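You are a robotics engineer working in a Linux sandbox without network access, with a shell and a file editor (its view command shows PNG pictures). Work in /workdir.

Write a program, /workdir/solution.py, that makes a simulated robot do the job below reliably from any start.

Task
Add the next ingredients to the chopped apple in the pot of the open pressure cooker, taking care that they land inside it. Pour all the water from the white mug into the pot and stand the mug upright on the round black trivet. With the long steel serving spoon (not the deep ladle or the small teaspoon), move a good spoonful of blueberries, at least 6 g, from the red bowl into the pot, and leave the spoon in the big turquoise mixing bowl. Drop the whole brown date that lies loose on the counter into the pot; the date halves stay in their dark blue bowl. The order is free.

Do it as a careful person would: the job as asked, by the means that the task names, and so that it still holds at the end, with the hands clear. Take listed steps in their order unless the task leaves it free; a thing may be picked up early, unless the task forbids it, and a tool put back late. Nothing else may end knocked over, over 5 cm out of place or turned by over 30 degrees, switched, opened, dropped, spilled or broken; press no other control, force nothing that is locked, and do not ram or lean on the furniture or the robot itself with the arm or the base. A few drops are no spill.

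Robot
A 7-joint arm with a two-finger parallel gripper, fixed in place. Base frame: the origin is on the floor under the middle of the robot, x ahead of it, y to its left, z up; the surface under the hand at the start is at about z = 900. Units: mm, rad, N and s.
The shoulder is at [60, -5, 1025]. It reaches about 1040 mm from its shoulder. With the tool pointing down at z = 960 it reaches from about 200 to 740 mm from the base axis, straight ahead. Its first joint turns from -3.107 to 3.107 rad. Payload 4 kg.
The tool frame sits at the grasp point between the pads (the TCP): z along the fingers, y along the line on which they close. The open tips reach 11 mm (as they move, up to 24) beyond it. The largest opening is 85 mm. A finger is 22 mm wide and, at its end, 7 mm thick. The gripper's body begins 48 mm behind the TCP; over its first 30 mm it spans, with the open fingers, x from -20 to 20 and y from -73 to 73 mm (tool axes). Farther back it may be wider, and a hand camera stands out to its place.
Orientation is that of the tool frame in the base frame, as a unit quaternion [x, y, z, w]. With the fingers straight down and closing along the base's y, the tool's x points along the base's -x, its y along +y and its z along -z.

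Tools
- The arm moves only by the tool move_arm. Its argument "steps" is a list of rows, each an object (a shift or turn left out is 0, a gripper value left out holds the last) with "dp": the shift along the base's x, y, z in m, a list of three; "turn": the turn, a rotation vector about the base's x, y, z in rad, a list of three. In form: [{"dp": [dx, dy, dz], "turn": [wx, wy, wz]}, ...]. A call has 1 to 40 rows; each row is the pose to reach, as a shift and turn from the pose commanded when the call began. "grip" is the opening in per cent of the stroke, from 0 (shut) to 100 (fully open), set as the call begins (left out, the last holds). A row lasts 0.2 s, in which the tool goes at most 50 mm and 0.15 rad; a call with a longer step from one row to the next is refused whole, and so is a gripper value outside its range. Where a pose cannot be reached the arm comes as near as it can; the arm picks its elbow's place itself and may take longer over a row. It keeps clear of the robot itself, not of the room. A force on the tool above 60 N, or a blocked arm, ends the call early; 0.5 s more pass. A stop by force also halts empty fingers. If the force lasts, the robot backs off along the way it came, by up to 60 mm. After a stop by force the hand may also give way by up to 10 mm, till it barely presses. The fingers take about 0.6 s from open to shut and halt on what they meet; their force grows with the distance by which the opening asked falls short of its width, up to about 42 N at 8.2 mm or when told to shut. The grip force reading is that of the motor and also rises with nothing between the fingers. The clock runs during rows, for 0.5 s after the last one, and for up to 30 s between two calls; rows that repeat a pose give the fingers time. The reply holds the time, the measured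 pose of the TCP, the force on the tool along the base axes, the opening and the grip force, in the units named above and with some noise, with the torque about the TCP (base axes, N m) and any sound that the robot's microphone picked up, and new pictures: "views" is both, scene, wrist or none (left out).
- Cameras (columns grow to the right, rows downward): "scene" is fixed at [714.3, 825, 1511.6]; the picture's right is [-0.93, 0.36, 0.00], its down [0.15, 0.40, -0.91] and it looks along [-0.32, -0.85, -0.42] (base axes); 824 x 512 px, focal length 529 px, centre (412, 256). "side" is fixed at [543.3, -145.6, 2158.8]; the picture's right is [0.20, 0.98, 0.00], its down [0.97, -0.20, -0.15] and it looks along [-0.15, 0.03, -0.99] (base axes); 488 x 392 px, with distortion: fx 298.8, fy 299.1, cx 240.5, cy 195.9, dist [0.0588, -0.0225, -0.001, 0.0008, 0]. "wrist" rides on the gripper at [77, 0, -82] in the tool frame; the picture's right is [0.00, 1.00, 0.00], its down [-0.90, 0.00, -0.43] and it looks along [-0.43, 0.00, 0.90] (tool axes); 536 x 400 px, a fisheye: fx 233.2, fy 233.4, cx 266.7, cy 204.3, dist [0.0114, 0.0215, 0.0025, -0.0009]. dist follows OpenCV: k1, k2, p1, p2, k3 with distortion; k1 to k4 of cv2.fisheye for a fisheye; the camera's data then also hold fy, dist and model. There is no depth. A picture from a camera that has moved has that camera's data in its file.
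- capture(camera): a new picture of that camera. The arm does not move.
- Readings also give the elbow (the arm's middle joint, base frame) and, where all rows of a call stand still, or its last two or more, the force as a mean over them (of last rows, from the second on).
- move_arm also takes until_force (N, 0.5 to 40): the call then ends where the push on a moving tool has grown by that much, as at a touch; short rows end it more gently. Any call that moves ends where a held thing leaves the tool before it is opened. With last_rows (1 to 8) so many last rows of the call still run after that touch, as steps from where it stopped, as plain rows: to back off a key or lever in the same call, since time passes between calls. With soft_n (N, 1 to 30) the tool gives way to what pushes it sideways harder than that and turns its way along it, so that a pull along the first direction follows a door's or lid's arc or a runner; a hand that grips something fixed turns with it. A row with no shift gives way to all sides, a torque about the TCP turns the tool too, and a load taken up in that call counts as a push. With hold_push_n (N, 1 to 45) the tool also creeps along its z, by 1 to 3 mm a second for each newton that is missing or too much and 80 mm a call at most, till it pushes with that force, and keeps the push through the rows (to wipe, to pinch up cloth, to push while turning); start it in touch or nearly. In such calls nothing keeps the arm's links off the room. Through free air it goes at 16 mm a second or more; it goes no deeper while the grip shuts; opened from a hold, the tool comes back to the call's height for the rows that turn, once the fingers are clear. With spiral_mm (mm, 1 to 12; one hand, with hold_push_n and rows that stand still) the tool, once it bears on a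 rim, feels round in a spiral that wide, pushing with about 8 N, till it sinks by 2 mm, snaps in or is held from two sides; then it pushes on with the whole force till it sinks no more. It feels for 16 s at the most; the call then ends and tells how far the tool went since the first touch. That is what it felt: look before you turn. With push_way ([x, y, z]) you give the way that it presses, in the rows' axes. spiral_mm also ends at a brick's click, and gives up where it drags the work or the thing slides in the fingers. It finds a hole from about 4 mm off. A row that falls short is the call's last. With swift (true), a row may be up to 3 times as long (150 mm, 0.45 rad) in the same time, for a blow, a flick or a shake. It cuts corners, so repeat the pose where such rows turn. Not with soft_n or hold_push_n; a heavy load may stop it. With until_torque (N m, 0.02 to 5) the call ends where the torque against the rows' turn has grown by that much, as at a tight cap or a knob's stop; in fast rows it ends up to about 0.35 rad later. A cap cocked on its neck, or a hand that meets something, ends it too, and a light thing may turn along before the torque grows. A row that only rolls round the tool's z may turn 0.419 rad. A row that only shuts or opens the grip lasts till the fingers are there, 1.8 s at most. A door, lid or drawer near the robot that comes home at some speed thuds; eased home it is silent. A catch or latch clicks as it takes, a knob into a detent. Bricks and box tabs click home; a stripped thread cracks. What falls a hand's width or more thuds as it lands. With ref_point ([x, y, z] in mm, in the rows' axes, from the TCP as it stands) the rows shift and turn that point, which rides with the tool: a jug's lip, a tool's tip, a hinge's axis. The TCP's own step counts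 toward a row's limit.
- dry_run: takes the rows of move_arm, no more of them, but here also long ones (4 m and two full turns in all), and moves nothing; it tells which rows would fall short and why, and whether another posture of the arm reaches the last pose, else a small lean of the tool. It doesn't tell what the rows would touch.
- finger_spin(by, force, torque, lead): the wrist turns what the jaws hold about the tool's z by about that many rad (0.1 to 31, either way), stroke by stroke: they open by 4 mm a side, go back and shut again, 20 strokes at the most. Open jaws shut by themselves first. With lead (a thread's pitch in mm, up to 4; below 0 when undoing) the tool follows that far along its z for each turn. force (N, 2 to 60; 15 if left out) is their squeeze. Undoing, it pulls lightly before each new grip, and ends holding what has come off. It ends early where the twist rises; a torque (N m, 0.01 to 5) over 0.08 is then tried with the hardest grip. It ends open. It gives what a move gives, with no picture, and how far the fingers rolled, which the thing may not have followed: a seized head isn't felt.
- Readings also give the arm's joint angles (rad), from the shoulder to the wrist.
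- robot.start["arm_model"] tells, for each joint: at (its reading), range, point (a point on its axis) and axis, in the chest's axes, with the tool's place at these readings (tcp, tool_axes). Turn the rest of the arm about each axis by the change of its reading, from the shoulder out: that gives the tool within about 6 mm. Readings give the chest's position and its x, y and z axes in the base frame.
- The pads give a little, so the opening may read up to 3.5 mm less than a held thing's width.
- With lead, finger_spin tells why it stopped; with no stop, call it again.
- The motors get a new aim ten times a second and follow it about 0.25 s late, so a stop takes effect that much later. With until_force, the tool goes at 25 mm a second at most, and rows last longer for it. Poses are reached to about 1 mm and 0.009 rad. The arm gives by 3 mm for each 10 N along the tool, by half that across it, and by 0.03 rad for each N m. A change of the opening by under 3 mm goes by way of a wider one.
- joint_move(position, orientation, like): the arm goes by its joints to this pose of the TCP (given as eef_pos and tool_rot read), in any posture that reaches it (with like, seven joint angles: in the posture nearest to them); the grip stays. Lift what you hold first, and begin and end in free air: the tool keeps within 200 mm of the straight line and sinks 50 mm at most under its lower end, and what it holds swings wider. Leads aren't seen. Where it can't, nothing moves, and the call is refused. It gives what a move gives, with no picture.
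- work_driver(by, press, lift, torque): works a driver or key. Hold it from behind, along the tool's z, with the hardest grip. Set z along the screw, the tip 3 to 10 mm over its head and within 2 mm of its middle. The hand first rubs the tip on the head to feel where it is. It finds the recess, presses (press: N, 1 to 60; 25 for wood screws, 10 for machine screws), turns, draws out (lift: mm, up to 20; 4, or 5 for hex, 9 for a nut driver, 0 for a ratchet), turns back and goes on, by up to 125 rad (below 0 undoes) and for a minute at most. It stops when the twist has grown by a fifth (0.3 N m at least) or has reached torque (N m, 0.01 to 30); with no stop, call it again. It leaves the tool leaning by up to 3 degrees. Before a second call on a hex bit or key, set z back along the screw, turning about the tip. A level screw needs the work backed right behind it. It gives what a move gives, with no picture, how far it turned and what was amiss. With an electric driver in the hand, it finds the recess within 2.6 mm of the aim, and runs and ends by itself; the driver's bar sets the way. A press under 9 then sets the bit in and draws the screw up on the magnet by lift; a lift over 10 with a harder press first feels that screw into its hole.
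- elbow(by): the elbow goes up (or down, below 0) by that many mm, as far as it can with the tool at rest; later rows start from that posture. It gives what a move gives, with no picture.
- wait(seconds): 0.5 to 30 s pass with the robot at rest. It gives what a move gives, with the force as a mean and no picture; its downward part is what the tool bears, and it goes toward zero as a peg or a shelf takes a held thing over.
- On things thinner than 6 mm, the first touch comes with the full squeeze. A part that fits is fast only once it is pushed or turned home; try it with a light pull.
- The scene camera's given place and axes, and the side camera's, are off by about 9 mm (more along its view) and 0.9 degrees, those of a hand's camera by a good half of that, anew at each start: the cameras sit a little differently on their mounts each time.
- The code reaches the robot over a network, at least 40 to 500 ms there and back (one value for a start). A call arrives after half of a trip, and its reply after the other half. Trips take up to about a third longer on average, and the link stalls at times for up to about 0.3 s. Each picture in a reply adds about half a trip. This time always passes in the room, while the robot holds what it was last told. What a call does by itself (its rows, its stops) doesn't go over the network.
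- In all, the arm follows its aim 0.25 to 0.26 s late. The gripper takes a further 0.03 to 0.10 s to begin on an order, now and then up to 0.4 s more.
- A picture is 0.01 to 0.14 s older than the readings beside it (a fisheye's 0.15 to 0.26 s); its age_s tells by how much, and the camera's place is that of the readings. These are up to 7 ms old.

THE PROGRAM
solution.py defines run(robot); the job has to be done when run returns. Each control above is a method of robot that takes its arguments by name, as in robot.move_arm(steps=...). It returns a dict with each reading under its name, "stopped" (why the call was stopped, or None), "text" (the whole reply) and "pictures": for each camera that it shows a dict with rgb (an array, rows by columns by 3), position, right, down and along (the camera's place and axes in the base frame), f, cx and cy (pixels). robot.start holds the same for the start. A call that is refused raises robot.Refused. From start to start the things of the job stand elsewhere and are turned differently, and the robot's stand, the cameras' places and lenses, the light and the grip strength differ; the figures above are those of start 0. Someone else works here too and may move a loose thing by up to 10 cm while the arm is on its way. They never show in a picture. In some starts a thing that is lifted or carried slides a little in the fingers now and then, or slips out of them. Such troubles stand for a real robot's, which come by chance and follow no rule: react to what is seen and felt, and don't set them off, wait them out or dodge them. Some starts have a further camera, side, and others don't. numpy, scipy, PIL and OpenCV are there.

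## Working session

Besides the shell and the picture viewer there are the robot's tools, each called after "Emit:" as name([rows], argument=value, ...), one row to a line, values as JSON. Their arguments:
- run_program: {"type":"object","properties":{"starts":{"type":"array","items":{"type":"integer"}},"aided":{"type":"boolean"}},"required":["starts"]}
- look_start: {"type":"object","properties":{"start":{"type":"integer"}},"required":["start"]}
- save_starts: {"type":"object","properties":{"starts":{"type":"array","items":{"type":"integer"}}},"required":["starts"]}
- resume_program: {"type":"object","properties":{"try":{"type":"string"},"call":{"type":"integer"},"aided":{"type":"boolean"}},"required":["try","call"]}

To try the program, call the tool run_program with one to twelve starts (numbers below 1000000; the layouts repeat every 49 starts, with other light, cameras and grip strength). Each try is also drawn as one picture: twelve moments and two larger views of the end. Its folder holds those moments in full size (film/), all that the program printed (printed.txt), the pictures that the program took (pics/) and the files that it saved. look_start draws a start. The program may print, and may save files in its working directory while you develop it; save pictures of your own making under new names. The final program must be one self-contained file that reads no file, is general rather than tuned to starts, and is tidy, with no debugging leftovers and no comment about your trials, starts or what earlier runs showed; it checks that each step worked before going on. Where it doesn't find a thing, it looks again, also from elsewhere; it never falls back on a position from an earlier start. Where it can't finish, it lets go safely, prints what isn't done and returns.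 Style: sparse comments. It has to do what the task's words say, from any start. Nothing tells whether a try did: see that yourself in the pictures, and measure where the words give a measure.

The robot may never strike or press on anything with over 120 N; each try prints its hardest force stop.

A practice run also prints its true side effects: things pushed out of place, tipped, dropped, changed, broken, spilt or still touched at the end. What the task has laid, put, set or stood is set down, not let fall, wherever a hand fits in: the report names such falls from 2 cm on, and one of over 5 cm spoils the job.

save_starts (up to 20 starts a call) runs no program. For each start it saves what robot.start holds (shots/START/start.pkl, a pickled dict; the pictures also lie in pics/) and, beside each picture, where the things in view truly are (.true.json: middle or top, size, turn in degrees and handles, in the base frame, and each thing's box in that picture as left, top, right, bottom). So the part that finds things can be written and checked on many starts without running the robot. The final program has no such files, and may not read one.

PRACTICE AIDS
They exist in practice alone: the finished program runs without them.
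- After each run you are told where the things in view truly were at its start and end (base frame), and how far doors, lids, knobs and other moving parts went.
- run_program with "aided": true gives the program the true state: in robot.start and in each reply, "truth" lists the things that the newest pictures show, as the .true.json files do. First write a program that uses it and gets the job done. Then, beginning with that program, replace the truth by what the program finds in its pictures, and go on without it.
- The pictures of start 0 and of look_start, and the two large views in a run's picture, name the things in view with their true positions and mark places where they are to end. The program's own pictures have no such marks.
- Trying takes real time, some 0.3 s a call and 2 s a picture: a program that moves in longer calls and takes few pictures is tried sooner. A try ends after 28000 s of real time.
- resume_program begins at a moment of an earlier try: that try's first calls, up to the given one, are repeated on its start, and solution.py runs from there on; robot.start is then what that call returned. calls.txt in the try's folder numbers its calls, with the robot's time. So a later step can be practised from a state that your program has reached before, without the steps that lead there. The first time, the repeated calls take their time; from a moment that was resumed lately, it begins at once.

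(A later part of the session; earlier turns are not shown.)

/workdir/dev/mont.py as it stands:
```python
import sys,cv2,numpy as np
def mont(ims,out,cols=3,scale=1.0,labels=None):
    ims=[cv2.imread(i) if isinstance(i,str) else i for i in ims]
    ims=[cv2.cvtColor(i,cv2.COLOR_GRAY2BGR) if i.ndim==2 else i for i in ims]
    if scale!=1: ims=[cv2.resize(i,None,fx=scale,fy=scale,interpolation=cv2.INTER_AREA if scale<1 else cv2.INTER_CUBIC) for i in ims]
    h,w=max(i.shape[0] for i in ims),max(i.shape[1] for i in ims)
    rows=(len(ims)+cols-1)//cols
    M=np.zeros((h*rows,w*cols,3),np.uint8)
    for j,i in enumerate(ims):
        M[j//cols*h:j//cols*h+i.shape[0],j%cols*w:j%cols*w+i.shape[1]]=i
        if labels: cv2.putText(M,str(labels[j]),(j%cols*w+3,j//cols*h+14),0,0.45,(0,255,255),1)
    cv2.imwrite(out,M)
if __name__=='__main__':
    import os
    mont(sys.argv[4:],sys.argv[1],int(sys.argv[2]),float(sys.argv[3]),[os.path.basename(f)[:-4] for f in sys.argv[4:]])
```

```bash
cd /workdir; grep -l "leant\|hardest press" runs/029*/log.txt; for r in runs/029*; do echo $r $(grep -h "COUNT\|WEIGHT\|DATE" $r/log.txt | cut -c1-40| tr '\n' ' '); done; for s in 29 36; do echo == $s; grep -B5 -A6 "TROUBLE" runs/029_start$s/log.txt | cut -c1-330; done; echo == 33; grep -m1 -B14 -A12 "TROUBLE" runs/029_start33/log.txt | cut -c1-300
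```

```text
runs/029_start29 DATE 0.035079970955848694 0.058433484286 COUNT 17 COUNT 0 WEIGHT 4.64 2.9
runs/029_start30 DATE 0.02420763298869133 0.0517589636147 COUNT 16 COUNT 0 WEIGHT 4.64 2.86
runs/029_start32 DATE 0.033303339034318924 0.067661106586 COUNT 16 COUNT 0 WEIGHT 4.77 2.94
runs/029_start33 DATE 0.019538190215826035 0.043296124786 COUNT 18 COUNT 0
runs/029_start34 DATE 0.02905702032148838 0.0551502369344 COUNT 18 COUNT 0 WEIGHT 4.86 2.99
runs/029_start35 DATE 0.025672780349850655 0.046654507517 COUNT 16 COUNT 0 WEIGHT 4.74 2.87
runs/029_start36 DATE 0.03336191549897194 0.0538201890885 COUNT 21 COUNT 0 WEIGHT 4.81 2.93
runs/029_start38 DATE 0.024720942601561546 0.058449678122 COUNT 19 COUNT 0 WEIGHT 4.56 3.01
== 29
HELD near pot mug score 0.68 slide 6.2 
  #128 wait t272 p[676.7, -0.0, 1214.2] h-42 l55 b-0 F[1.0, 0.5, -3.9] M[-0.03, 0.01, 0.02] w77.5 f26.2 q[-2.1, -0.7, -1.7, 1.3, -0.1, 0.9, -0.7] 
  #129 move t276 p[790.1, -94.2, 1222.4] h-43 l46 b15 F[-0.5, -0.1, -5.3] M[-0.06, 0.04, -0.02] w77.5 f25.7 q[-2.8, -0.7, -2.1, 0.8, -0.4, 1.0, -0.5] 
  #130 move t284 p[785.5, -111.0, 1208.9] h-95 l-27 b60 F[-0.7, 0.0, -3.0] M[-0.06, 0.04, -0.03] w77.5 f25.8 q[-3.1, -1.0, -1.5, 1.1, -2.2, 1.7, -0.5] out of reach, approached as far as the arm can: row 37 (row 37: joint 1 at its end (1 is at the shoulder); short by 5.0 mm and 0.07 rad)
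  #131 wait t285 p[785.5, -111.2, 1209.1] h-95 l-27 b60 F[0.3, 0.2, -2.8] M[-0.08, 0.05, 0.0] w77.5 f24.8 q[-3.1, -1.0, -1.5, 1.1, -2.2, 1.7, -0.5] 
TROUBLE the arm was stopped
  #133 move t292 p[676.2, 2.1, 1214.2] h-42 l54 b0 F[0.2, 0.3, -3.7] M[0.01, 0.03, 0.0] w77.5 f25.2 q[-2.4, -1.3, -0.6, 1.3, -1.5, 1.6, -0.0] 
  dry every row is in reach
  #135 move t296 p[720.3, 22.5, 1214.7] h-56 l55 b-0 F[-0.7, 0.3, -3.0] M[-0.02, 0.02, 0.01] w77.5 f25.4 q[-2.5, -1.3, -0.6, 0.8, -1.4, 1.7, -0.5] 
SEEN near pot pot [ 781.2 -148.   900. ] yaw 302 score 0.46 
HELD near pot mug score 0.85 slide 1.9 
  #137 move t302 p[803.3, -97.7, 1222.8] h-58 l46 b14 F[0.4, -0.9, -3.3] M[-0.02, 0.04, -0.03] w77.5 f25.3 q[-2.8, -1.1, -0.8, 0.5, -1.6, 1.6, -0.7] 
== 36
  #131 move t290 p[801.4, -246.4, 1222.6] h2 l42 b-15 F[0.1, -0.6, -4.4] M[0.05, 0.02, 0.02] w77.2 f43.3 q[-0.5, 0.8, -0.7, 0.6, 0.5, 1.2, 0.3] 
  #132 move t300 p[814.4, -224.8, 1211.9] h71 l-51 b-60 F[0.2, -0.4, -3.5] M[0.05, -0.01, -0.02] w77.2 f42.5 q[0.1, 1.2, 0.3, 0.0, 0.9, 1.5, 0.9] 
  #133 move t301 p[816.3, -220.9, 1214.3] h81 l-63 b-58 F[-0.1, -0.6, -2.3] M[0.13, -0.03, -0.01] w77.2 f42.2 q[0.1, 1.2, 0.5, 0.0, 0.8, 1.5, 0.9] 
  #134 move t304 p[819.0, -215.7, 1223.4] h90 l-74 b-55 F[0.7, 0.2, -3.3] M[0.09, 0.01, -0.03] w77.2 f42.4 q[0.1, 1.2, 0.7, 0.0, 0.7, 1.5, 0.9] out of reach, approached as far as the arm can: row 4 (row 4: joint 4 at its end (1 is at the shoulder); short by 8.0 mm and 0.052 rad)
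  #135 wait t305 p[818.8, -216.2, 1223.6] h90 l-74 b-55 F[-0.5, 0.5, -3.1] M[0.07, 0.0, -0.01] w77.2 f42.7 q[0.1, 1.2, 0.7, 0.0, 0.7, 1.5, 0.9] 
TROUBLE the arm was stopped
  #137 move t313 p[655.1, -242.6, 1216.8] h0 l50 b-0 F[0.4, 0.5, -1.9] M[-0.01, 0.02, -0.02] w77.2 f42.3 q[0.2, 0.7, 1.7, 1.4, -1.6, 1.6, 1.2] 
  dry every row is in reach
  #139 move t318 p[682.4, -67.1, 1214.1] h-29 l51 b0 F[-0.1, 0.9, -2.5] M[0.02, 0.01, 0.0] w77.2 f43.0 q[0.8, 1.1, 2.2, 1.4, -1.4, 1.4, 0.4] 
SEEN near pot pot [ 831.4 -199.6  900. ] yaw 300 score 0.72 
HELD near pot mug score 0.91 slide 13.8 
  #141 move t324 p[811.9, -136.2, 1229.0] h-31 l47 b15 F[-1.0, 0.9, -2.7] M[-0.03, 0.04, -0.03] w77.2 f42.5 q[0.3, 1.0, 1.9, 0.9, -1.6, 1.4, -0.0] 
== 33
  #112 join t230 p[380.6, -439.3, 1116.9] h-34 l36 b0 F[-1.0, -1.1, -0.1] M[0.0, -0.01, 0.01] w85.0 f0.1 q[-1.1, 0.2, 0.0, 1.6, -0.4, 0.8, 0.7] 
  #113 join t234 p[363.1, -451.8, 1094.9] h-12 l50 b-0 F[0.7, 0.3, 0.3] M[-0.01, 0.0, 0.0] w85.0 f0.2 q[-1.4, 0.3, 0.0, 1.7, -1.0, 1.0, 1.7] 
  #114 move t236 p[363.1, -450.7, 1028.1] h-12 l50 b0 F[0.2, 0.2, 0.4] M[0.0, -0.03, -0.01] w85.0 f0.0 q[-1.4, 0.4, -0.0, 1.8, -1.1, 0.9, 1.9] 
SEEN near mug mug [ 425.  -466.6  900. ] yaw 158 score 0.50 
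  #116 move t239 p[381.5, -457.5, 983.6] h-12 l50 b0 F[0.1, 0.0, 0.1] M[-0.02, -0.05, 0.0] w85.0 f0.0 q[-1.4, 0.5, -0.1, 1.9, -1.2, 0.8, 2.0] 
SEEN take mug mug [ 424.6 -466.9  900. ] yaw 158 score 0.50 
  #118 move t241 p[423.7, -465.9, 978.9] h-12 l50 b0 F[1.0, 0.7, 1.0] M[0.01, -0.01, 0.04] w85.0 f0.1 q[-1.3, 0.5, -0.1, 1.8, -1.2, 0.7, 2.0] 
SEEN take mug mug [ 424.6 -465.5  900. ] yaw 158 score 0.93 
  #120 move t243 p[423.6, -466.1, 979.3] h-12 l50 b0 F[0.1, -0.4, 2.2] M[0.04, 0.02, 0.0] w79.2 f34.9 q[-1.3, 0.5, -0.1, 1.8, -1.2, 0.7, 2.0] 
  #121 move t245 p[423.9, -466.7, 1019.0] h-12 l50 b0 F[0.0, 0.3, -5.0] M[0.0, -0.01, -0.03] w79.2 f34.6 q[-1.3, 0.5, -0.0, 1.7, -1.1, 0.8, 1.8] 
HELD take mug mug score 0.69 slide 2.4 
  dry every row is in reach
  #124 move t250 p[491.5, -400.5, 1141.6] h-7 l50 b0 F[1.7, 0.6, 0.3] M[-0.04, 0.1, -0.08] w0.4 f22.0 q[-1.1, 0.3, -0.0, 1.6, -0.9, 0.9, 1.4] stopped in row 10: the held thing left the tool; the commanded pose is now the measured one
  #125 wait t251 p[489.6, -402.0, 1139.7] h-8 l50 b0 F[0.1, 0.5, 0.2] M[-0.01, 0.0, -0.02] w0.4 f22.6 q[-1.1, 0.3, -0.0, 1.6, -0.9, 0.9, 1.4] 
TROUBLE the mug slipped out
  #127 move t252 p[489.6, -402.0, 1139.8] h-8 l50 b0 F[0.3, -1.2, 0.2] M[-0.02, 0.0, 0.03] w84.4 f0.2 q[-1.1, 0.3, -0.0, 1.6, -0.9, 0.9, 1.4] 
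  #128 join t255 p[484.3, -392.3, 1142.3] h-20 l41 b0 F[-0.7, 0.8, -0.6] M[0.0, -0.01, -0.02] w84.4 f0.0 q[-0.9, 0.2, 0.0, 1.6, -0.5, 0.8, 0.9] 
  #129 join t258 p[473.5, -372.6, 1145.2] h-45 l24 b0 F[-0.2, 0.1, -0.2] M[-0.04, -0.01, -0.01] w84.4 f0.1 q[-0.7, 0.3, 0.0, 1.3, 0.0, 1.2, -0.1] 
  #130 join t260 p[467.2, -363.7, 1147.1] h-58 l15 b-0 F[0.2, 0.0, 0.6] M[0.0, 0.0, 0.01] w84.4 f0.0 q[-0.7, 0.4, 0.0, 1.1, 0.1, 1.4, -0.3] 
  #131 move t261 p[467.4, -363.6, 1148.1] h-58 l15 b-0 F[0.0, -0.4, -0.2] M[-0.01, 0.0, 0.03] w84.4 f0.1 q[-0.7, 0.4, 0.0, 1.1, 0.1, 1.4, -0.3] 
  #133 move t264 p[466.8, -364.0, 1253.3] h-58 l15 b0 F[-0.3, 0.0, -0.8] M[0.03, 0.02, 0.01] w84.4 f0.1 q[-0.7, 0.5, 0.0, 0.6, 0.1, 1.8, -0.3] 
  #134 join t266 p[456.8, -375.2, 1183.1] h-38 l15 b-0 F[0.5, 0.5, 0.8] M[0.03, 0.01, -0.02] w84.4 f0.0 q[-0.8, 0.4, -0.1, 1.0, -0.0, 1.5, 0.1] 
  #135 join t267 p[451.7, -381.2, 1147.8] h-28 l15 b0 F[-0.1, -0.7, 0.1] M[-0.01, 0.01, 0.01] w84.4 f0.0 q[-0.8, 0.4, 0.0, 1.1, -0.1, 1.4, 0.3] 
  #136 move t268 p[451.3, -379.9, 1147.7] h-28 l15 b0 F[0.0, 0.2, 0.5] M[-0.02, 0.02, -0.03] w84.4 f0.2 q[-0.8, 0.4, 0.0, 1.1, -0.1, 1.4, 0.3] 
  #138 move t271 p[450.9, -380.7, 1252.9] h-28 l15 b-0 F[-0.2, 0.7, 0.8] M[-0.07, -0.02, 0.0] w84.4 f0.2 q[-0.8, 0.5, 0.0, 0.6, -0.1, 1.8, 0.3] 
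  #139 join t274 p[0.7, -334.5, 1300.3] h-100 l5 b-0 F[0.4, -0.7, -0.6] M[0.02, -0.01, 0.02] w84.4 f0.0 q[-1.7, 0.1, 0.1, 0.9, -0.0, 2.0, 0.0] 
  #140 move t275 p[1.0, -335.9, 1300.1] h-100 l5 b-0 F[1.2, 0.0, 0.7] M[0.02, 0.01, 0.02] w84.4 f0.0 q[-1.7, 0.1, 0.1, 0.9, -0.0, 2.0, 0.0] 
```

```bash
cd /workdir; for s in 29 36; do echo == $s; sed -n '/near mug/,$p' runs/029_start$s/log.txt | cut -c1-175 | head -48; done
```

```text
== 29
SEEN near mug mug [ 379.4 -394.2  900. ] yaw 94 score 0.50 
  #118 move t249 p[345.5, -421.7, 976.8] h40 l55 b-0 F[0.3, -0.1, 0.1] M[0.04, 0.01, -0.04] w85.1 f0.1 q[-1.4, 0.8, -0.0, 1.2, -0.8, 1.7, 2.3] 
SEEN take mug mug [ 379.4 -394.1  900. ] yaw 94 score 0.48 
  #120 move t252 p[377.5, -395.1, 971.4] h40 l55 b0 F[-0.6, 0.8, 0.3] M[0.01, -0.02, -0.02] w85.1 f0.0 q[-1.4, 0.8, -0.1, 1.3, -0.8, 1.6, 2.3] 
SEEN take mug mug [ 378.8 -394.2  900. ] yaw 94 score 0.82 
  #122 move t254 p[377.3, -395.5, 971.4] h40 l55 b0 F[0.8, 0.9, 0.6] M[-0.01, 0.0, -0.04] w77.5 f25.9 q[-1.4, 0.8, -0.1, 1.3, -0.8, 1.6, 2.3] 
  #123 move t256 p[377.8, -396.0, 1011.2] h40 l55 b0 F[-0.1, -0.4, -4.7] M[-0.01, 0.02, 0.0] w77.5 f25.5 q[-1.4, 0.8, -0.0, 1.3, -0.8, 1.6, 2.2] 
HELD take mug mug score 0.76 slide 1.9 
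  dry every row is in reach
  #126 move t267 p[676.6, 0.3, 1214.0] h-42 l55 b-0 F[0.5, -0.4, -4.3] M[-0.02, 0.0, 0.0] w77.5 f26.0 q[-2.1, -0.7, -1.7, 1.3, -0.1, 0.9, -0.7] 
SEEN near pot pot [ 780.6 -148.6  900. ] yaw 302 score 0.57 
HELD near pot mug score 0.68 slide 6.2 
  #128 wait t272 p[676.7, -0.0, 1214.2] h-42 l55 b-0 F[1.0, 0.5, -3.9] M[-0.03, 0.01, 0.02] w77.5 f26.2 q[-2.1, -0.7, -1.7, 1.3, -0.1, 0.9, -0.7] 
  #129 move t276 p[790.1, -94.2, 1222.4] h-43 l46 b15 F[-0.5, -0.1, -5.3] M[-0.06, 0.04, -0.02] w77.5 f25.7 q[-2.8, -0.7, -2.1, 0.8, -0.4, 1.0, -0.5] 
  #130 move t284 p[785.5, -111.0, 1208.9] h-95 l-27 b60 F[-0.7, 0.0, -3.0] M[-0.06, 0.04, -0.03] w77.5 f25.8 q[-3.1, -1.0, -1.5, 1.1, -2.2, 1.7, -0.5] out of reach, approached
  #131 wait t285 p[785.5, -111.2, 1209.1] h-95 l-27 b60 F[0.3, 0.2, -2.8] M[-0.08, 0.05, 0.0] w77.5 f24.8 q[-3.1, -1.0, -1.5, 1.1, -2.2, 1.7, -0.5] 
TROUBLE the arm was stopped
  #133 move t292 p[676.2, 2.1, 1214.2] h-42 l54 b0 F[0.2, 0.3, -3.7] M[0.01, 0.03, 0.0] w77.5 f25.2 q[-2.4, -1.3, -0.6, 1.3, -1.5, 1.6, -0.0] 
  dry every row is in reach
  #135 move t296 p[720.3, 22.5, 1214.7] h-56 l55 b-0 F[-0.7, 0.3, -3.0] M[-0.02, 0.02, 0.01] w77.5 f25.4 q[-2.5, -1.3, -0.6, 0.8, -1.4, 1.7, -0.5] 
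SEEN near pot pot [ 781.2 -148.   900. ] yaw 302 score 0.46 
HELD near pot mug score 0.85 slide 1.9 
  #137 move t302 p[803.3, -97.7, 1222.8] h-58 l46 b14 F[0.4, -0.9, -3.3] M[-0.02, 0.04, -0.03] w77.5 f25.3 q[-2.8, -1.1, -0.8, 0.5, -1.6, 1.6, -0.7] 
  #138 move t311 p[793.0, -120.9, 1212.7] h-127 l-48 b59 F[-0.6, 0.7, -3.5] M[-0.05, 0.03, -0.02] w77.5 f25.6 q[-2.9, -1.0, -1.4, 1.3, -2.2, 1.6, -0.7] 
  #139 move t312 p[791.3, -125.7, 1214.9] h-137 l-59 b58 F[0.0, -0.1, -2.8] M[-0.08, 0.06, -0.01] w77.5 f24.9 q[-2.9, -1.0, -1.5, 1.4, -2.3, 1.6, -0.7] 
  #140 move t315 p[777.9, -148.6, 1266.5] h-168 l-99 b37 F[0.1, -0.4, -2.9] M[-0.04, 0.06, 0.02] w77.5 f25.5 q[-3.0, -0.9, -1.7, 1.5, -2.6, 1.6, -0.8] 
  #141 wait t323 p[777.9, -148.4, 1266.6] h-168 l-99 b37 F[0.4, 0.2, -2.6] M[-0.03, 0.05, 0.01] w77.5 f25.1 q[-3.0, -0.9, -1.7, 1.5, -2.6, 1.6, -0.8] 
  #143 move t332 p[718.4, 23.0, 1213.2] h-57 l55 b-0 F[0.2, -0.7, -2.4] M[0.01, -0.02, 0.01] w77.5 f24.7 q[-2.5, -1.3, -0.6, 0.8, -1.4, 1.7, -0.5] 
  #144 wait t334 p[718.4, 22.9, 1213.3] h-57 l55 b-0 F[-0.8, -0.5, -3.1] M[-0.02, 0.02, -0.01] w77.5 f25.1 q[-2.5, -1.3, -0.6, 0.8, -1.4, 1.7, -0.5] 
WEIGHT 4.64 2.9
  #145 move t336 p[719.2, 23.1, 1261.3] h-57 l55 b-0 F[-0.4, 0.4, -3.4] M[-0.01, 0.01, 0.05] w77.5 f25.4 q[-2.6, -1.1, -0.6, 0.6, -1.4, 1.8, -0.6] 
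  #146 elbo t342 p[719.3, 23.2, 1261.4] h-57 l55 b-0 F[-0.3, -0.2, -3.0] M[0.01, 0.01, -0.05] w77.5 f24.7 q[-2.6, -1.1, -0.6, 0.6, -1.4, 1.8, -0.6] out of reach, approached as
REFUSED joint_move it found no way there; nothing moved
  dry every row is in reach
  #148 move t344 p[638.0, 20.7, 1262.8] h-57 l55 b-0 F[0.0, 0.0, -2.4] M[-0.01, 0.03, -0.01] w77.5 f25.3 q[-2.4, -1.2, -0.5, 1.0, -1.3, 1.8, -0.3] 
REFUSED joint_move it found no way there; nothing moved
  dry every row is in reach
  #150 move t346 p[580.1, -23.7, 1245.5] h-47 l55 b0 F[0.5, 0.2, -2.4] M[0.01, 0.0, -0.02] w77.5 f25.2 q[-2.3, -1.2, -0.5, 1.4, -1.3, 1.6, 0.1] 
REFUSED joint_move it found no way there; nothing moved
  dry every row is in reach
  #152 move t348 p[557.1, -61.0, 1232.2] h-38 l55 b-0 F[-0.7, 0.3, -2.5] M[0.01, 0.02, 0.02] w77.5 f25.1 q[-2.3, -1.2, -0.6, 1.7, -1.4, 1.6, 0.4] 
REFUSED joint_move it found no way there; nothing moved
  dry every row is in reach
  #154 move t350 p[529.5, -95.4, 1216.3] h-29 l55 b0 F[0.8, 0.9, -3.8] M[0.04, 0.04, -0.01] w77.5 f24.7 q[-2.3, -1.1, -0.6, 1.9, -1.4, 1.6, 0.8] 
REFUSED joint_move it found no way there; nothing moved
  dry every row is in reach
  #156 move t351 p[502.7, -126.0, 1200.4] h-19 l55 b-0 F[0.3, 0.0, -3.0] M[-0.01, 0.02, 0.0] w77.5 f24.8 q[-2.3, -0.9, -0.7, 2.0, -1.5, 1.6, 1.1] 
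REFUSED joint_move it found no way there; nothing moved
== 36
SEEN near mug mug [ 472.7 -557.7  900. ] yaw 244 score 0.55 
  #120 move t265 p[491.6, -519.0, 976.9] h-116 l55 b0 F[-0.4, -0.7, -0.2] M[0.0, -0.01, 0.03] w85.0 f0.1 q[-0.5, 0.9, 0.1, 1.1, 1.0, 1.3, -1.9] 
SEEN take mug mug [ 472.6 -557.3  900. ] yaw 244 score 0.49 
  #122 move t268 p[472.8, -555.3, 971.2] h-116 l55 b0 F[0.5, 0.2, -0.1] M[-0.01, 0.0, 0.02] w85.0 f0.1 q[-0.5, 0.9, 0.1, 1.1, 1.0, 1.2, -1.9] 
SEEN take mug mug [ 472.  -558.3  900. ] yaw 244 score 0.86 
  #124 move t270 p[473.5, -554.7, 971.6] h-116 l55 b0 F[-0.4, 0.0, 2.4] M[0.03, 0.01, 0.04] w77.2 f42.9 q[-0.5, 0.9, 0.1, 1.1, 1.0, 1.2, -1.9] 
  #125 move t272 p[473.7, -554.5, 1011.9] h-116 l55 b0 F[0.2, -0.4, -4.7] M[0.08, -0.01, -0.03] w77.2 f42.1 q[-0.5, 0.9, 0.1, 1.0, 0.9, 1.3, -1.8] 
HELD take mug mug score 0.72 slide 2.4 
  dry every row is in reach
  #128 move t281 p[653.8, -246.2, 1213.5] h1 l55 b-0 F[-1.0, 0.7, -4.6] M[0.0, 0.03, 0.0] w77.2 f42.8 q[-1.4, 0.5, -1.2, 1.4, 0.2, 0.6, 0.4] 
SEEN near pot pot [ 831.6 -200.6  900. ] yaw 300 score 0.67 
HELD near pot mug score 0.74 slide 7.3 
  #130 wait t286 p[653.7, -246.2, 1213.8] h0 l55 b-0 F[0.4, -0.8, -3.3] M[-0.01, 0.03, 0.01] w77.2 f41.8 q[-1.4, 0.5, -1.2, 1.4, 0.2, 0.6, 0.4] 
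  #131 move t290 p[801.4, -246.4, 1222.6] h2 l42 b-15 F[0.1, -0.6, -4.4] M[0.05, 0.02, 0.02] w77.2 f43.3 q[-0.5, 0.8, -0.7, 0.6, 0.5, 1.2, 0.3] 
  #132 move t300 p[814.4, -224.8, 1211.9] h71 l-51 b-60 F[0.2, -0.4, -3.5] M[0.05, -0.01, -0.02] w77.2 f42.5 q[0.1, 1.2, 0.3, 0.0, 0.9, 1.5, 0.9] 
  #133 move t301 p[816.3, -220.9, 1214.3] h81 l-63 b-58 F[-0.1, -0.6, -2.3] M[0.13, -0.03, -0.01] w77.2 f42.2 q[0.1, 1.2, 0.5, 0.0, 0.8, 1.5, 0.9] 
  #134 move t304 p[819.0, -215.7, 1223.4] h90 l-74 b-55 F[0.7, 0.2, -3.3] M[0.09, 0.01, -0.03] w77.2 f42.4 q[0.1, 1.2, 0.7, 0.0, 0.7, 1.5, 0.9] out of reach, approached as far
  #135 wait t305 p[818.8, -216.2, 1223.6] h90 l-74 b-55 F[-0.5, 0.5, -3.1] M[0.07, 0.0, -0.01] w77.2 f42.7 q[0.1, 1.2, 0.7, 0.0, 0.7, 1.5, 0.9] 
TROUBLE the arm was stopped
  #137 move t313 p[655.1, -242.6, 1216.8] h0 l50 b-0 F[0.4, 0.5, -1.9] M[-0.01, 0.02, -0.02] w77.2 f42.3 q[0.2, 0.7, 1.7, 1.4, -1.6, 1.6, 1.2] 
  dry every row is in reach
  #139 move t318 p[682.4, -67.1, 1214.1] h-29 l51 b0 F[-0.1, 0.9, -2.5] M[0.02, 0.01, 0.0] w77.2 f43.0 q[0.8, 1.1, 2.2, 1.4, -1.4, 1.4, 0.4] 
SEEN near pot pot [ 831.4 -199.6  900. ] yaw 300 score 0.72 
HELD near pot mug score 0.91 slide 13.8 
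  #141 move t324 p[811.9, -136.2, 1229.0] h-31 l47 b15 F[-1.0, 0.9, -2.7] M[-0.03, 0.04, -0.03] w77.2 f42.5 q[0.3, 1.0, 1.9, 0.9, -1.6, 1.4, -0.0] 
  #142 move t333 p[813.1, -167.7, 1210.4] h-100 l-47 b60 F[-1.3, 0.1, -3.3] M[-0.1, 0.04, -0.03] w77.2 f43.4 q[-0.3, 1.0, 1.1, 0.6, -2.1, 1.7, -0.6] 
  #143 move t334 p[813.2, -172.2, 1212.5] h-110 l-58 b58 F[0.4, -0.6, -2.6] M[-0.09, 0.0, 0.01] w77.2 f42.9 q[-0.4, 1.0, 1.1, 0.6, -2.2, 1.7, -0.7] 
  #144 move t338 p[813.6, -195.6, 1263.1] h-140 l-99 b37 F[0.4, 0.1, -3.3] M[-0.09, 0.04, -0.03] w77.2 f43.0 q[-0.5, 1.1, 0.8, 0.6, -2.4, 1.7, -1.0] 
  #145 wait t345 p[813.7, -195.8, 1262.6] h-140 l-99 b37 F[0.0, -0.8, -2.9] M[-0.09, 0.03, 0.02] w77.2 f42.4 q[-0.5, 1.1, 0.8, 0.6, -2.4, 1.7, -1.0] 
  #147 move t354 p[682.8, -66.5, 1220.5] h-30 l55 b0 F[-0.1, -0.1, -2.8] M[0.01, 0.04, 0.0] w77.2 f42.9 q[0.9, 1.1, 2.2, 1.5, -1.4, 1.3, 0.4] 
  #148 wait t357 p[682.5, -66.0, 1219.9] h-30 l55 b-0 F[0.5, -0.2, -3.6] M[-0.02, 0.04, 0.0] w77.2 f42.9 q[0.9, 1.1, 2.2, 1.5, -1.4, 1.3, 0.4] 
WEIGHT 4.81 2.93
  #149 move t358 p[681.9, -65.9, 1267.7] h-30 l55 b-0 F[0.3, 0.3, -2.4] M[0.02, 0.04, -0.01] w77.2 f42.4 q[0.8, 1.0, 2.3, 1.3, -1.4, 1.4, 0.3] 
  #150 elbo t364 p[682.2, -66.0, 1268.2] h-30 l55 b-0 F[0.6, 0.4, -1.8] M[-0.02, 0.0, -0.01] w77.2 f42.9 q[0.7, 0.2, 0.7, 1.3, 0.4, 0.8, -0.7] out of reach, approached as far 
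  #151 join t366 p[630.0, -118.8, 1245.4] h-22 l55 b0 F[0.2, 0.4, -3.4] M[0.02, 0.01, -0.01] w77.2 f41.9 q[-0.0, 0.1, 0.1, 1.6, 0.4, 0.6, -0.5] 
  #152 join t370 p[573.6, -161.8, 1222.3] h-14 l55 b-0 F[0.1, 0.3, -2.8] M[0.0, 0.04, -0.02] w77.2 f43.5 q[-0.3, -0.1, 0.1, 1.8, -0.2, 0.5, 0.2] 
  #153 join t373 p[514.8, -194.4, 1199.9] h-6 l55 b-0 F[0.3, -0.2, -3.1] M[-0.02, -0.01, -0.03] w77.2 f42.8 q[-0.6, -0.1, 0.1, 1.9, -0.8, 0.7, 1.1] 
  #154 join t375 p[454.9, -217.6, 1177.5] h2 l55 b-0 F[0.0, 0.3, -3.8] M[0.03, -0.05, 0.0] w77.2 f42.5 q[-1.0, -0.1, 0.0, 1.9, -1.0, 1.0, 1.5] 
  #155 join t378 p[337.0, -234.7, 1132.4] h18 l55 b-0 F[0.2, 0.4, -1.7] M[0.06, 0.0, -0.01] w77.2 f43.3 q[-1.4, 0.1, 0.0, 1.9, -0.9, 1.5, 2.1] 
  #156 join t380 p[230.9, -216.2, 1087.8] h33 l55 b-0 F[-0.1, 0.6, -3.1] M[-0.03, 0.01, 0.0] w77.2 f42.9 q[-1.7, 0.2, 0.0, 1.9, -0.7, 1.7, 2.4] 
  #157 move t381 p[230.6, -215.6, 1085.6] h33 l55 b0 F[-1.0, 0.1, -2.8] M[0.02, 0.04, 0.02] w77.2 f42.7 q[-1.7, 0.2, 0.0, 1.9, -0.7, 1.7, 2.4] 
SEEN near trivet trivet [441.9 -78.3 900. ] yaw 0 score 0.93 
HELD near trivet mug score 0.89 slide 3.2 
  #159 move t387 p[440.5, -79.9, 1035.4] h34 l55 b-0 F[0.3, -0.2, -3.0] M[0.0, 0.04, 0.01] w77.2 f42.6 q[-1.2, 0.2, -0.3, 2.2, -1.1, 1.1, 2.2] 
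HELD stand mug score 0.81 slide 2.7 
  #161 move t392 p[441.7, -77.6, 998.5] h33 l55 b-0 F[0.7, 0.5, -3.4] M[-0.03, 0.03, -0.02] w77.2 f43.0 q[-1.2, 0.3, -0.3, 2.3, -1.2, 1.0, 2.4] stopped in row 9: the force on 
  #162 wait t393 p[441.7, -77.6, 998.8] h33 l55 b-0 F[-0.4, -0.4, -2.6] M[0.02, 0.02, 0.0] w77.2 f42.9 q[-1.2, 0.2, -0.3, 2.3, -1.2, 1.0, 2.4] 
  #164 move t395 p[441.7, -77.6, 998.9] h33 l55 b-0 F[0.0, -0.3, -0.4] M[0.0, 0.0, -0.01] w85.3 f0.0 q[-1.2, 0.2, -0.3, 2.3, -1.2, 1.0, 2.4] 
```

```bash
cd /workdir; cat dev/look.py; python3 dev/look.py a 029_start29 029_start30 029_start32 029_start34 029_start35 029_start36 029_start38
```

```text
# look.py out run... : berries after scoop, spoon after tip, mug at end of pour, last picture
import sys,pickle; sys.path.insert(0,'/workdir/dev')
from mont import mont
import numpy as np, cv2
ims=[];L=[]
for r in sys.argv[2:]:
    S=pickle.load(open(f'/workdir/runs/{r}/data.pkl','rb'))['shots']
    def last(tag,k=-1):
        c=[s for s in S if s['tag']==tag]; return c[k] if c else S[0]
    pre=[s for s in S if s['tag']=='near pot' and s.get('load')=='spoon'] or [S[0]]
    for s,(y,x,n) in [(last('drop'),(50,160,220)),(pre[-1],(30,187,160)),(last('tip'),(10,157,220)),(last('lay'),(0,117,300)),(last('pour'),(150,157,220)),(last('stand'),(80,137,260))]:
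        im=((s['rgb'][y:y+n,x:x+n,::-1]/255.)**0.65*255).astype('u1')
        ims.append(cv2.resize(im,(300,300),interpolation=cv2.INTER_CUBIC)); L.append('%s %d'%(r,s['call']))
mont(ims,'/workdir/v/'+sys.argv[1]+'.png',6,1,L)
```

View /workdir/v/a.png

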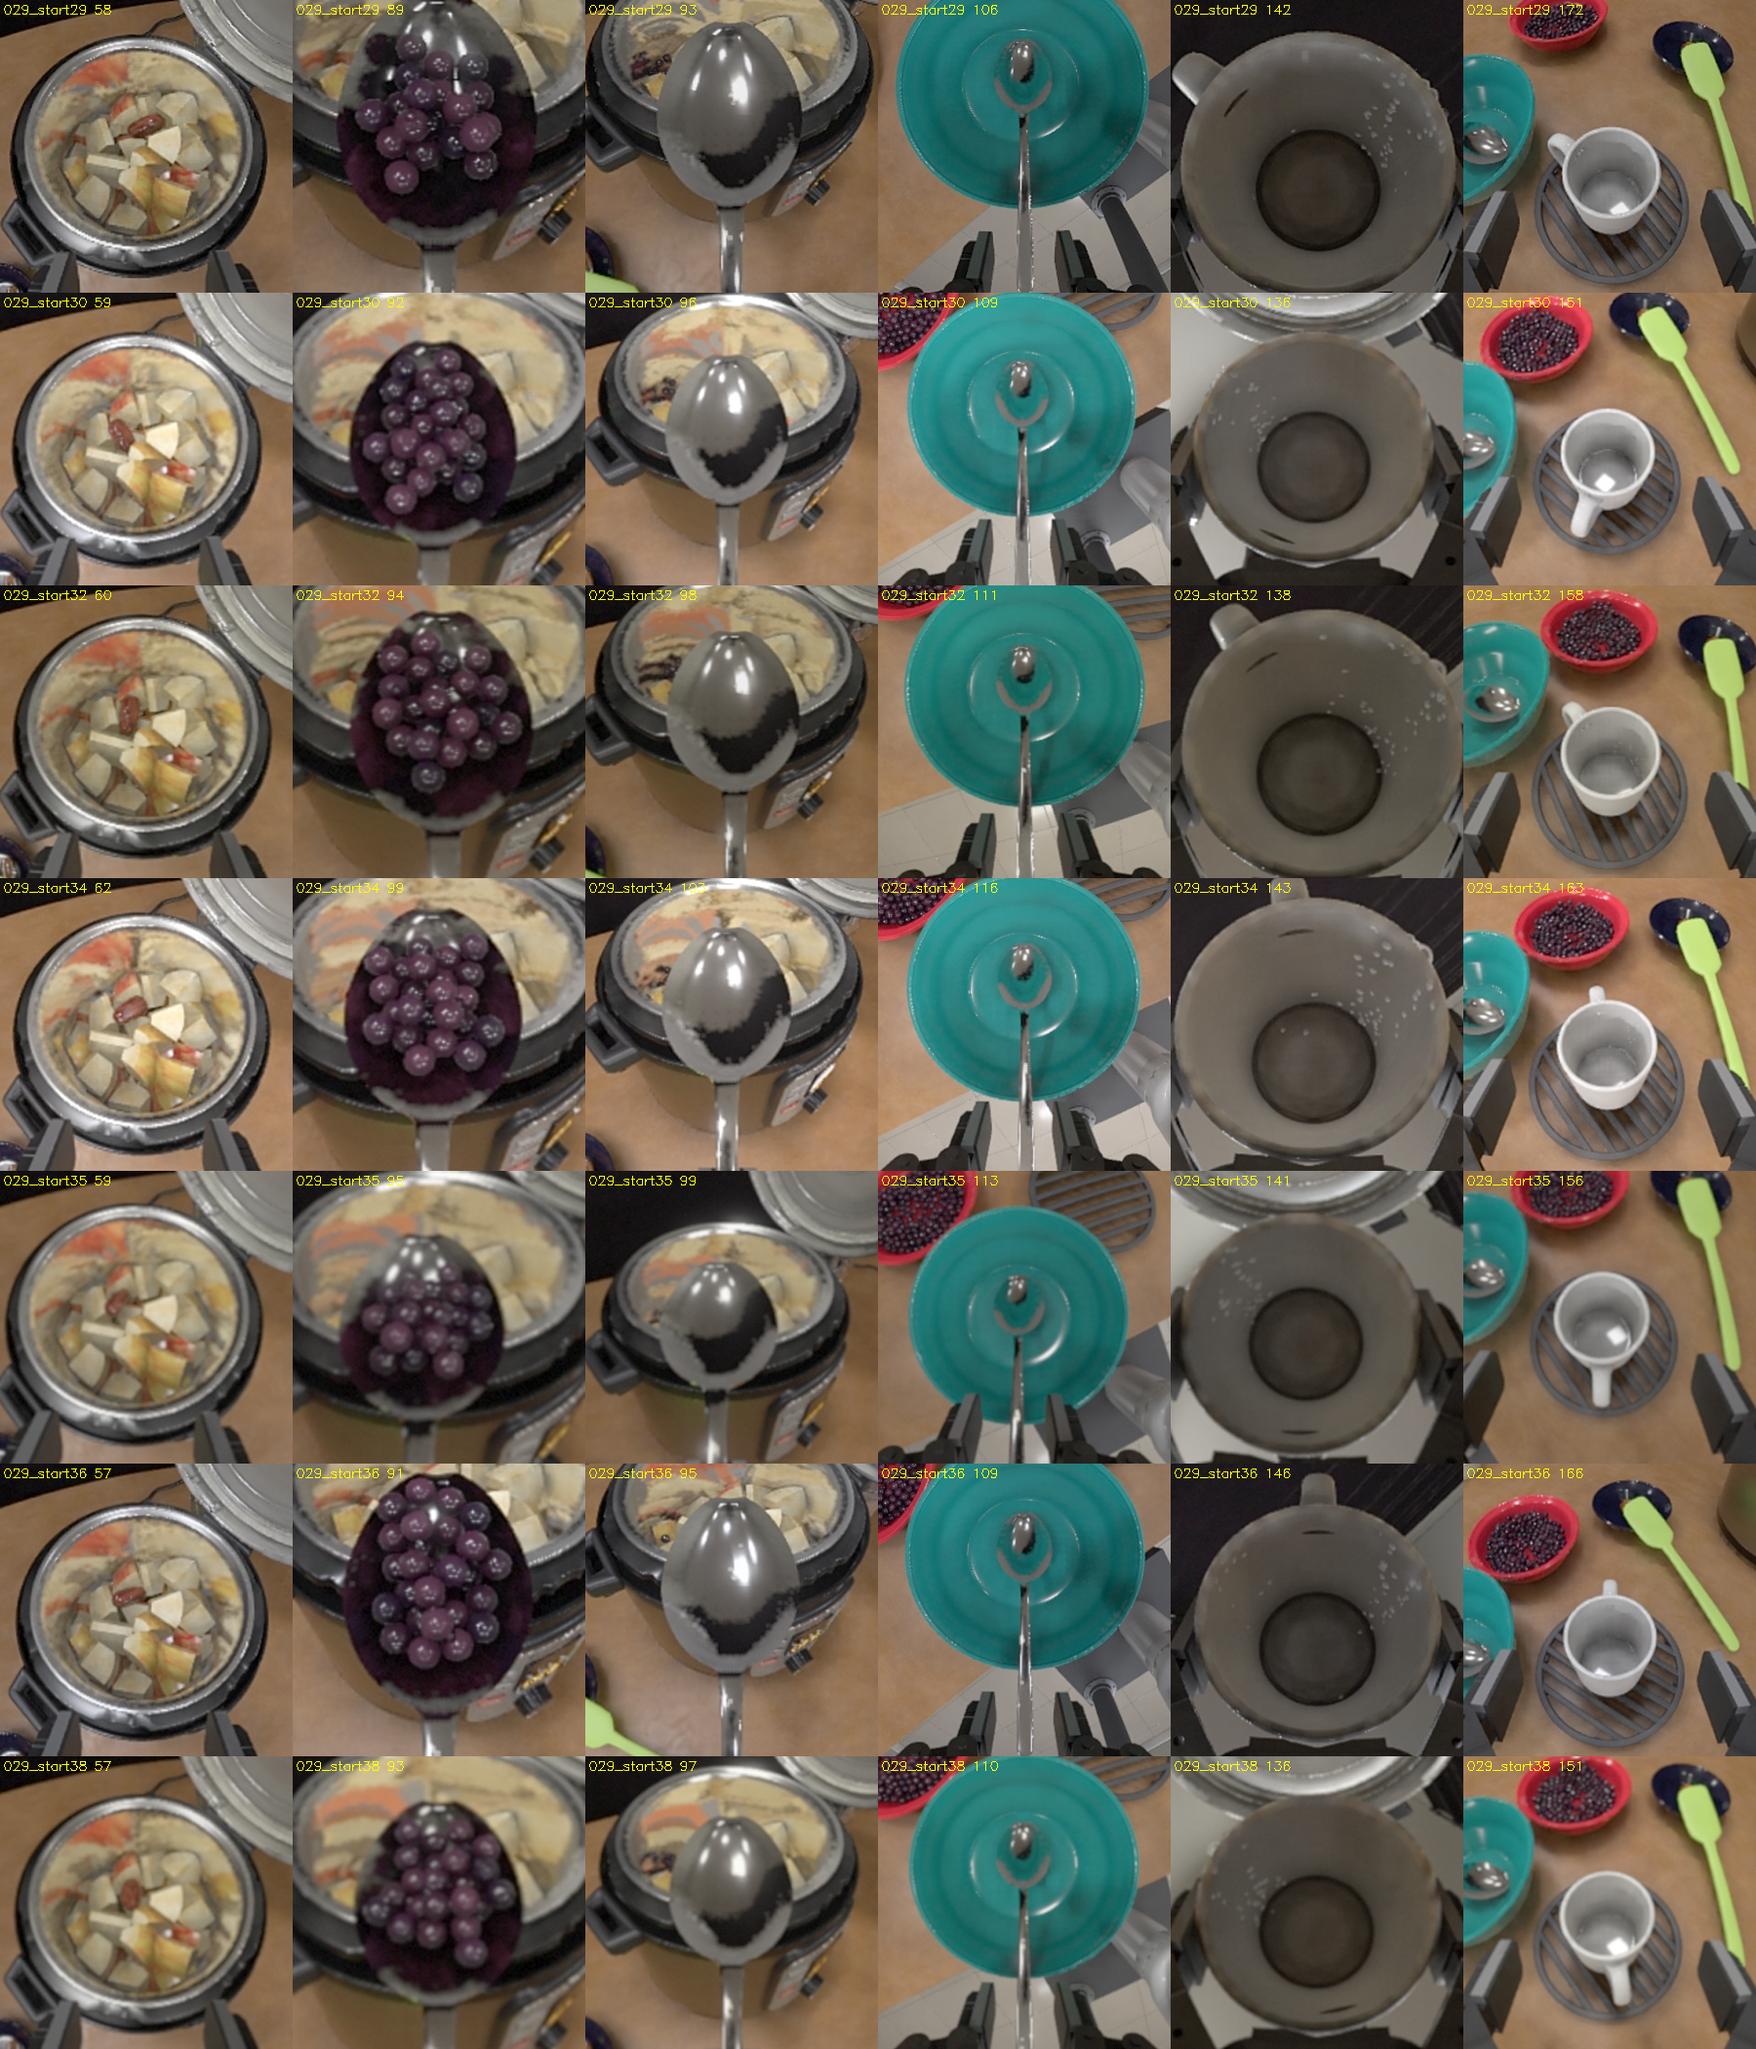

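```bash
cd /workdir; grep -l "fall short" runs/0[12]*/log.txt; for r in runs/023* runs/024* runs/029*; do echo $r $(grep -A1 "HELD near pot mug" $r/log.txt | grep -m1 " wait" | sed -E 's/.* (h-?[0-9]+) .* q(\[.*\]).*/\1 \2/'); done; cat dev/anom.py
```

```text
runs/016_start23/log.txt
runs/016_start6/log.txt
runs/019_start27/log.txt
runs/023_start17/log.txt
runs/023_start15 h-42 [0.6, 0.4, 0.3, 1.3, 0.8, 1.1, -1.3]
runs/023_start17 h3 [-0.7, 0.1, -0.1, 1.6, -0.8, 0.8, 1.1]
runs/023_start18 h-38 [0.3, 0.4, -0.3, 1.3, 1.0, 1.2, -1.4]
runs/023_start19 h-41 [0.1, 0.5, -0.4, 1.1, 1.1, 1.3, -1.3]
runs/023_start20 h-42 [0.1, 0.4, -0.4, 1.3, 1.1, 1.2, -1.4]
runs/023_start3 h3 [-0.7, 0.2, -0.1, 1.5, -0.6, 0.8, 0.9]
runs/023_start4 h-26 [-0.1, 0.2, -0.4, 1.4, 0.8, 0.9, -1.0]
runs/023_start8 h-27 [-0.6, 0.1, -0.6, 1.7, 0.8, 0.6, -0.9]
runs/024_start17 h3 [-0.8, 0.1, -0.1, 1.6, -0.8, 0.8, 1.1]
runs/024_start21 h-46 [0.1, 0.4, -0.3, 1.2, 1.1, 1.2, -1.4]
runs/024_start23
runs/024_start24 h3 [-0.8, 0.1, -0.1, 1.6, -0.8, 0.8, 1.1]
runs/024_start25 h-23 [-0.3, 0.0, -0.4, 1.7, 0.7, 0.6, -0.9]
runs/024_start26 h-42 [0.7, 0.4, 0.5, 1.3, 0.7, 1.0, -1.2]
runs/024_start27 h-27 [-0.4, 0.1, -0.4, 1.7, 0.7, 0.6, -0.9]
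runs/024_start28 h3 [-0.7, 0.2, -0.1, 1.5, -0.6, 0.9, 0.9]
runs/029_start29 h-42 [-2.1, -0.7, -1.7, 1.3, -0.1, 0.9, -0.7]
runs/029_start30 h4 [-0.6, 0.2, -0.0, 1.4, -0.6, 0.9, 0.9]
runs/029_start32 h-38 [0.2, 0.4, -0.3, 1.3, 1.1, 1.2, -1.4]
runs/029_start33
runs/029_start34 h-42 [0.1, 0.4, -0.4, 1.3, 1.1, 1.2, -1.4]
runs/029_start35 h3 [-1.2, 0.2, -0.8, 1.5, -0.4, 0.8, 0.8]
runs/029_start36 h0 [-1.4, 0.5, -1.2, 1.4, 0.2, 0.6, 0.4]
runs/029_start38 h3 [-1.1, 0.2, -0.7, 1.5, -0.4, 0.8, 0.8]
import sys,re
for seed in sys.argv[1:]:
    n=0
    for l in open(f'/tmp/sim_{seed}.txt'):
        g=lambda k:float(re.search(k+r' (-?[\d.]+)',l)[1])
        n+=1
        try: bad='All done' not in l or g('elbow')<1140 or g('link')<30 or g('hand')<12 or g('q2')<-0.7 or g('q3')>1.9 or g('q5')>2.1 or 'TROUBLE' in l or 'NOLIKE' in l or 'SHORT' in l
        except Exception: bad=True
        if bad: print(seed,':',l.strip()[:230])
    print('seed',seed,n,'layouts')
```

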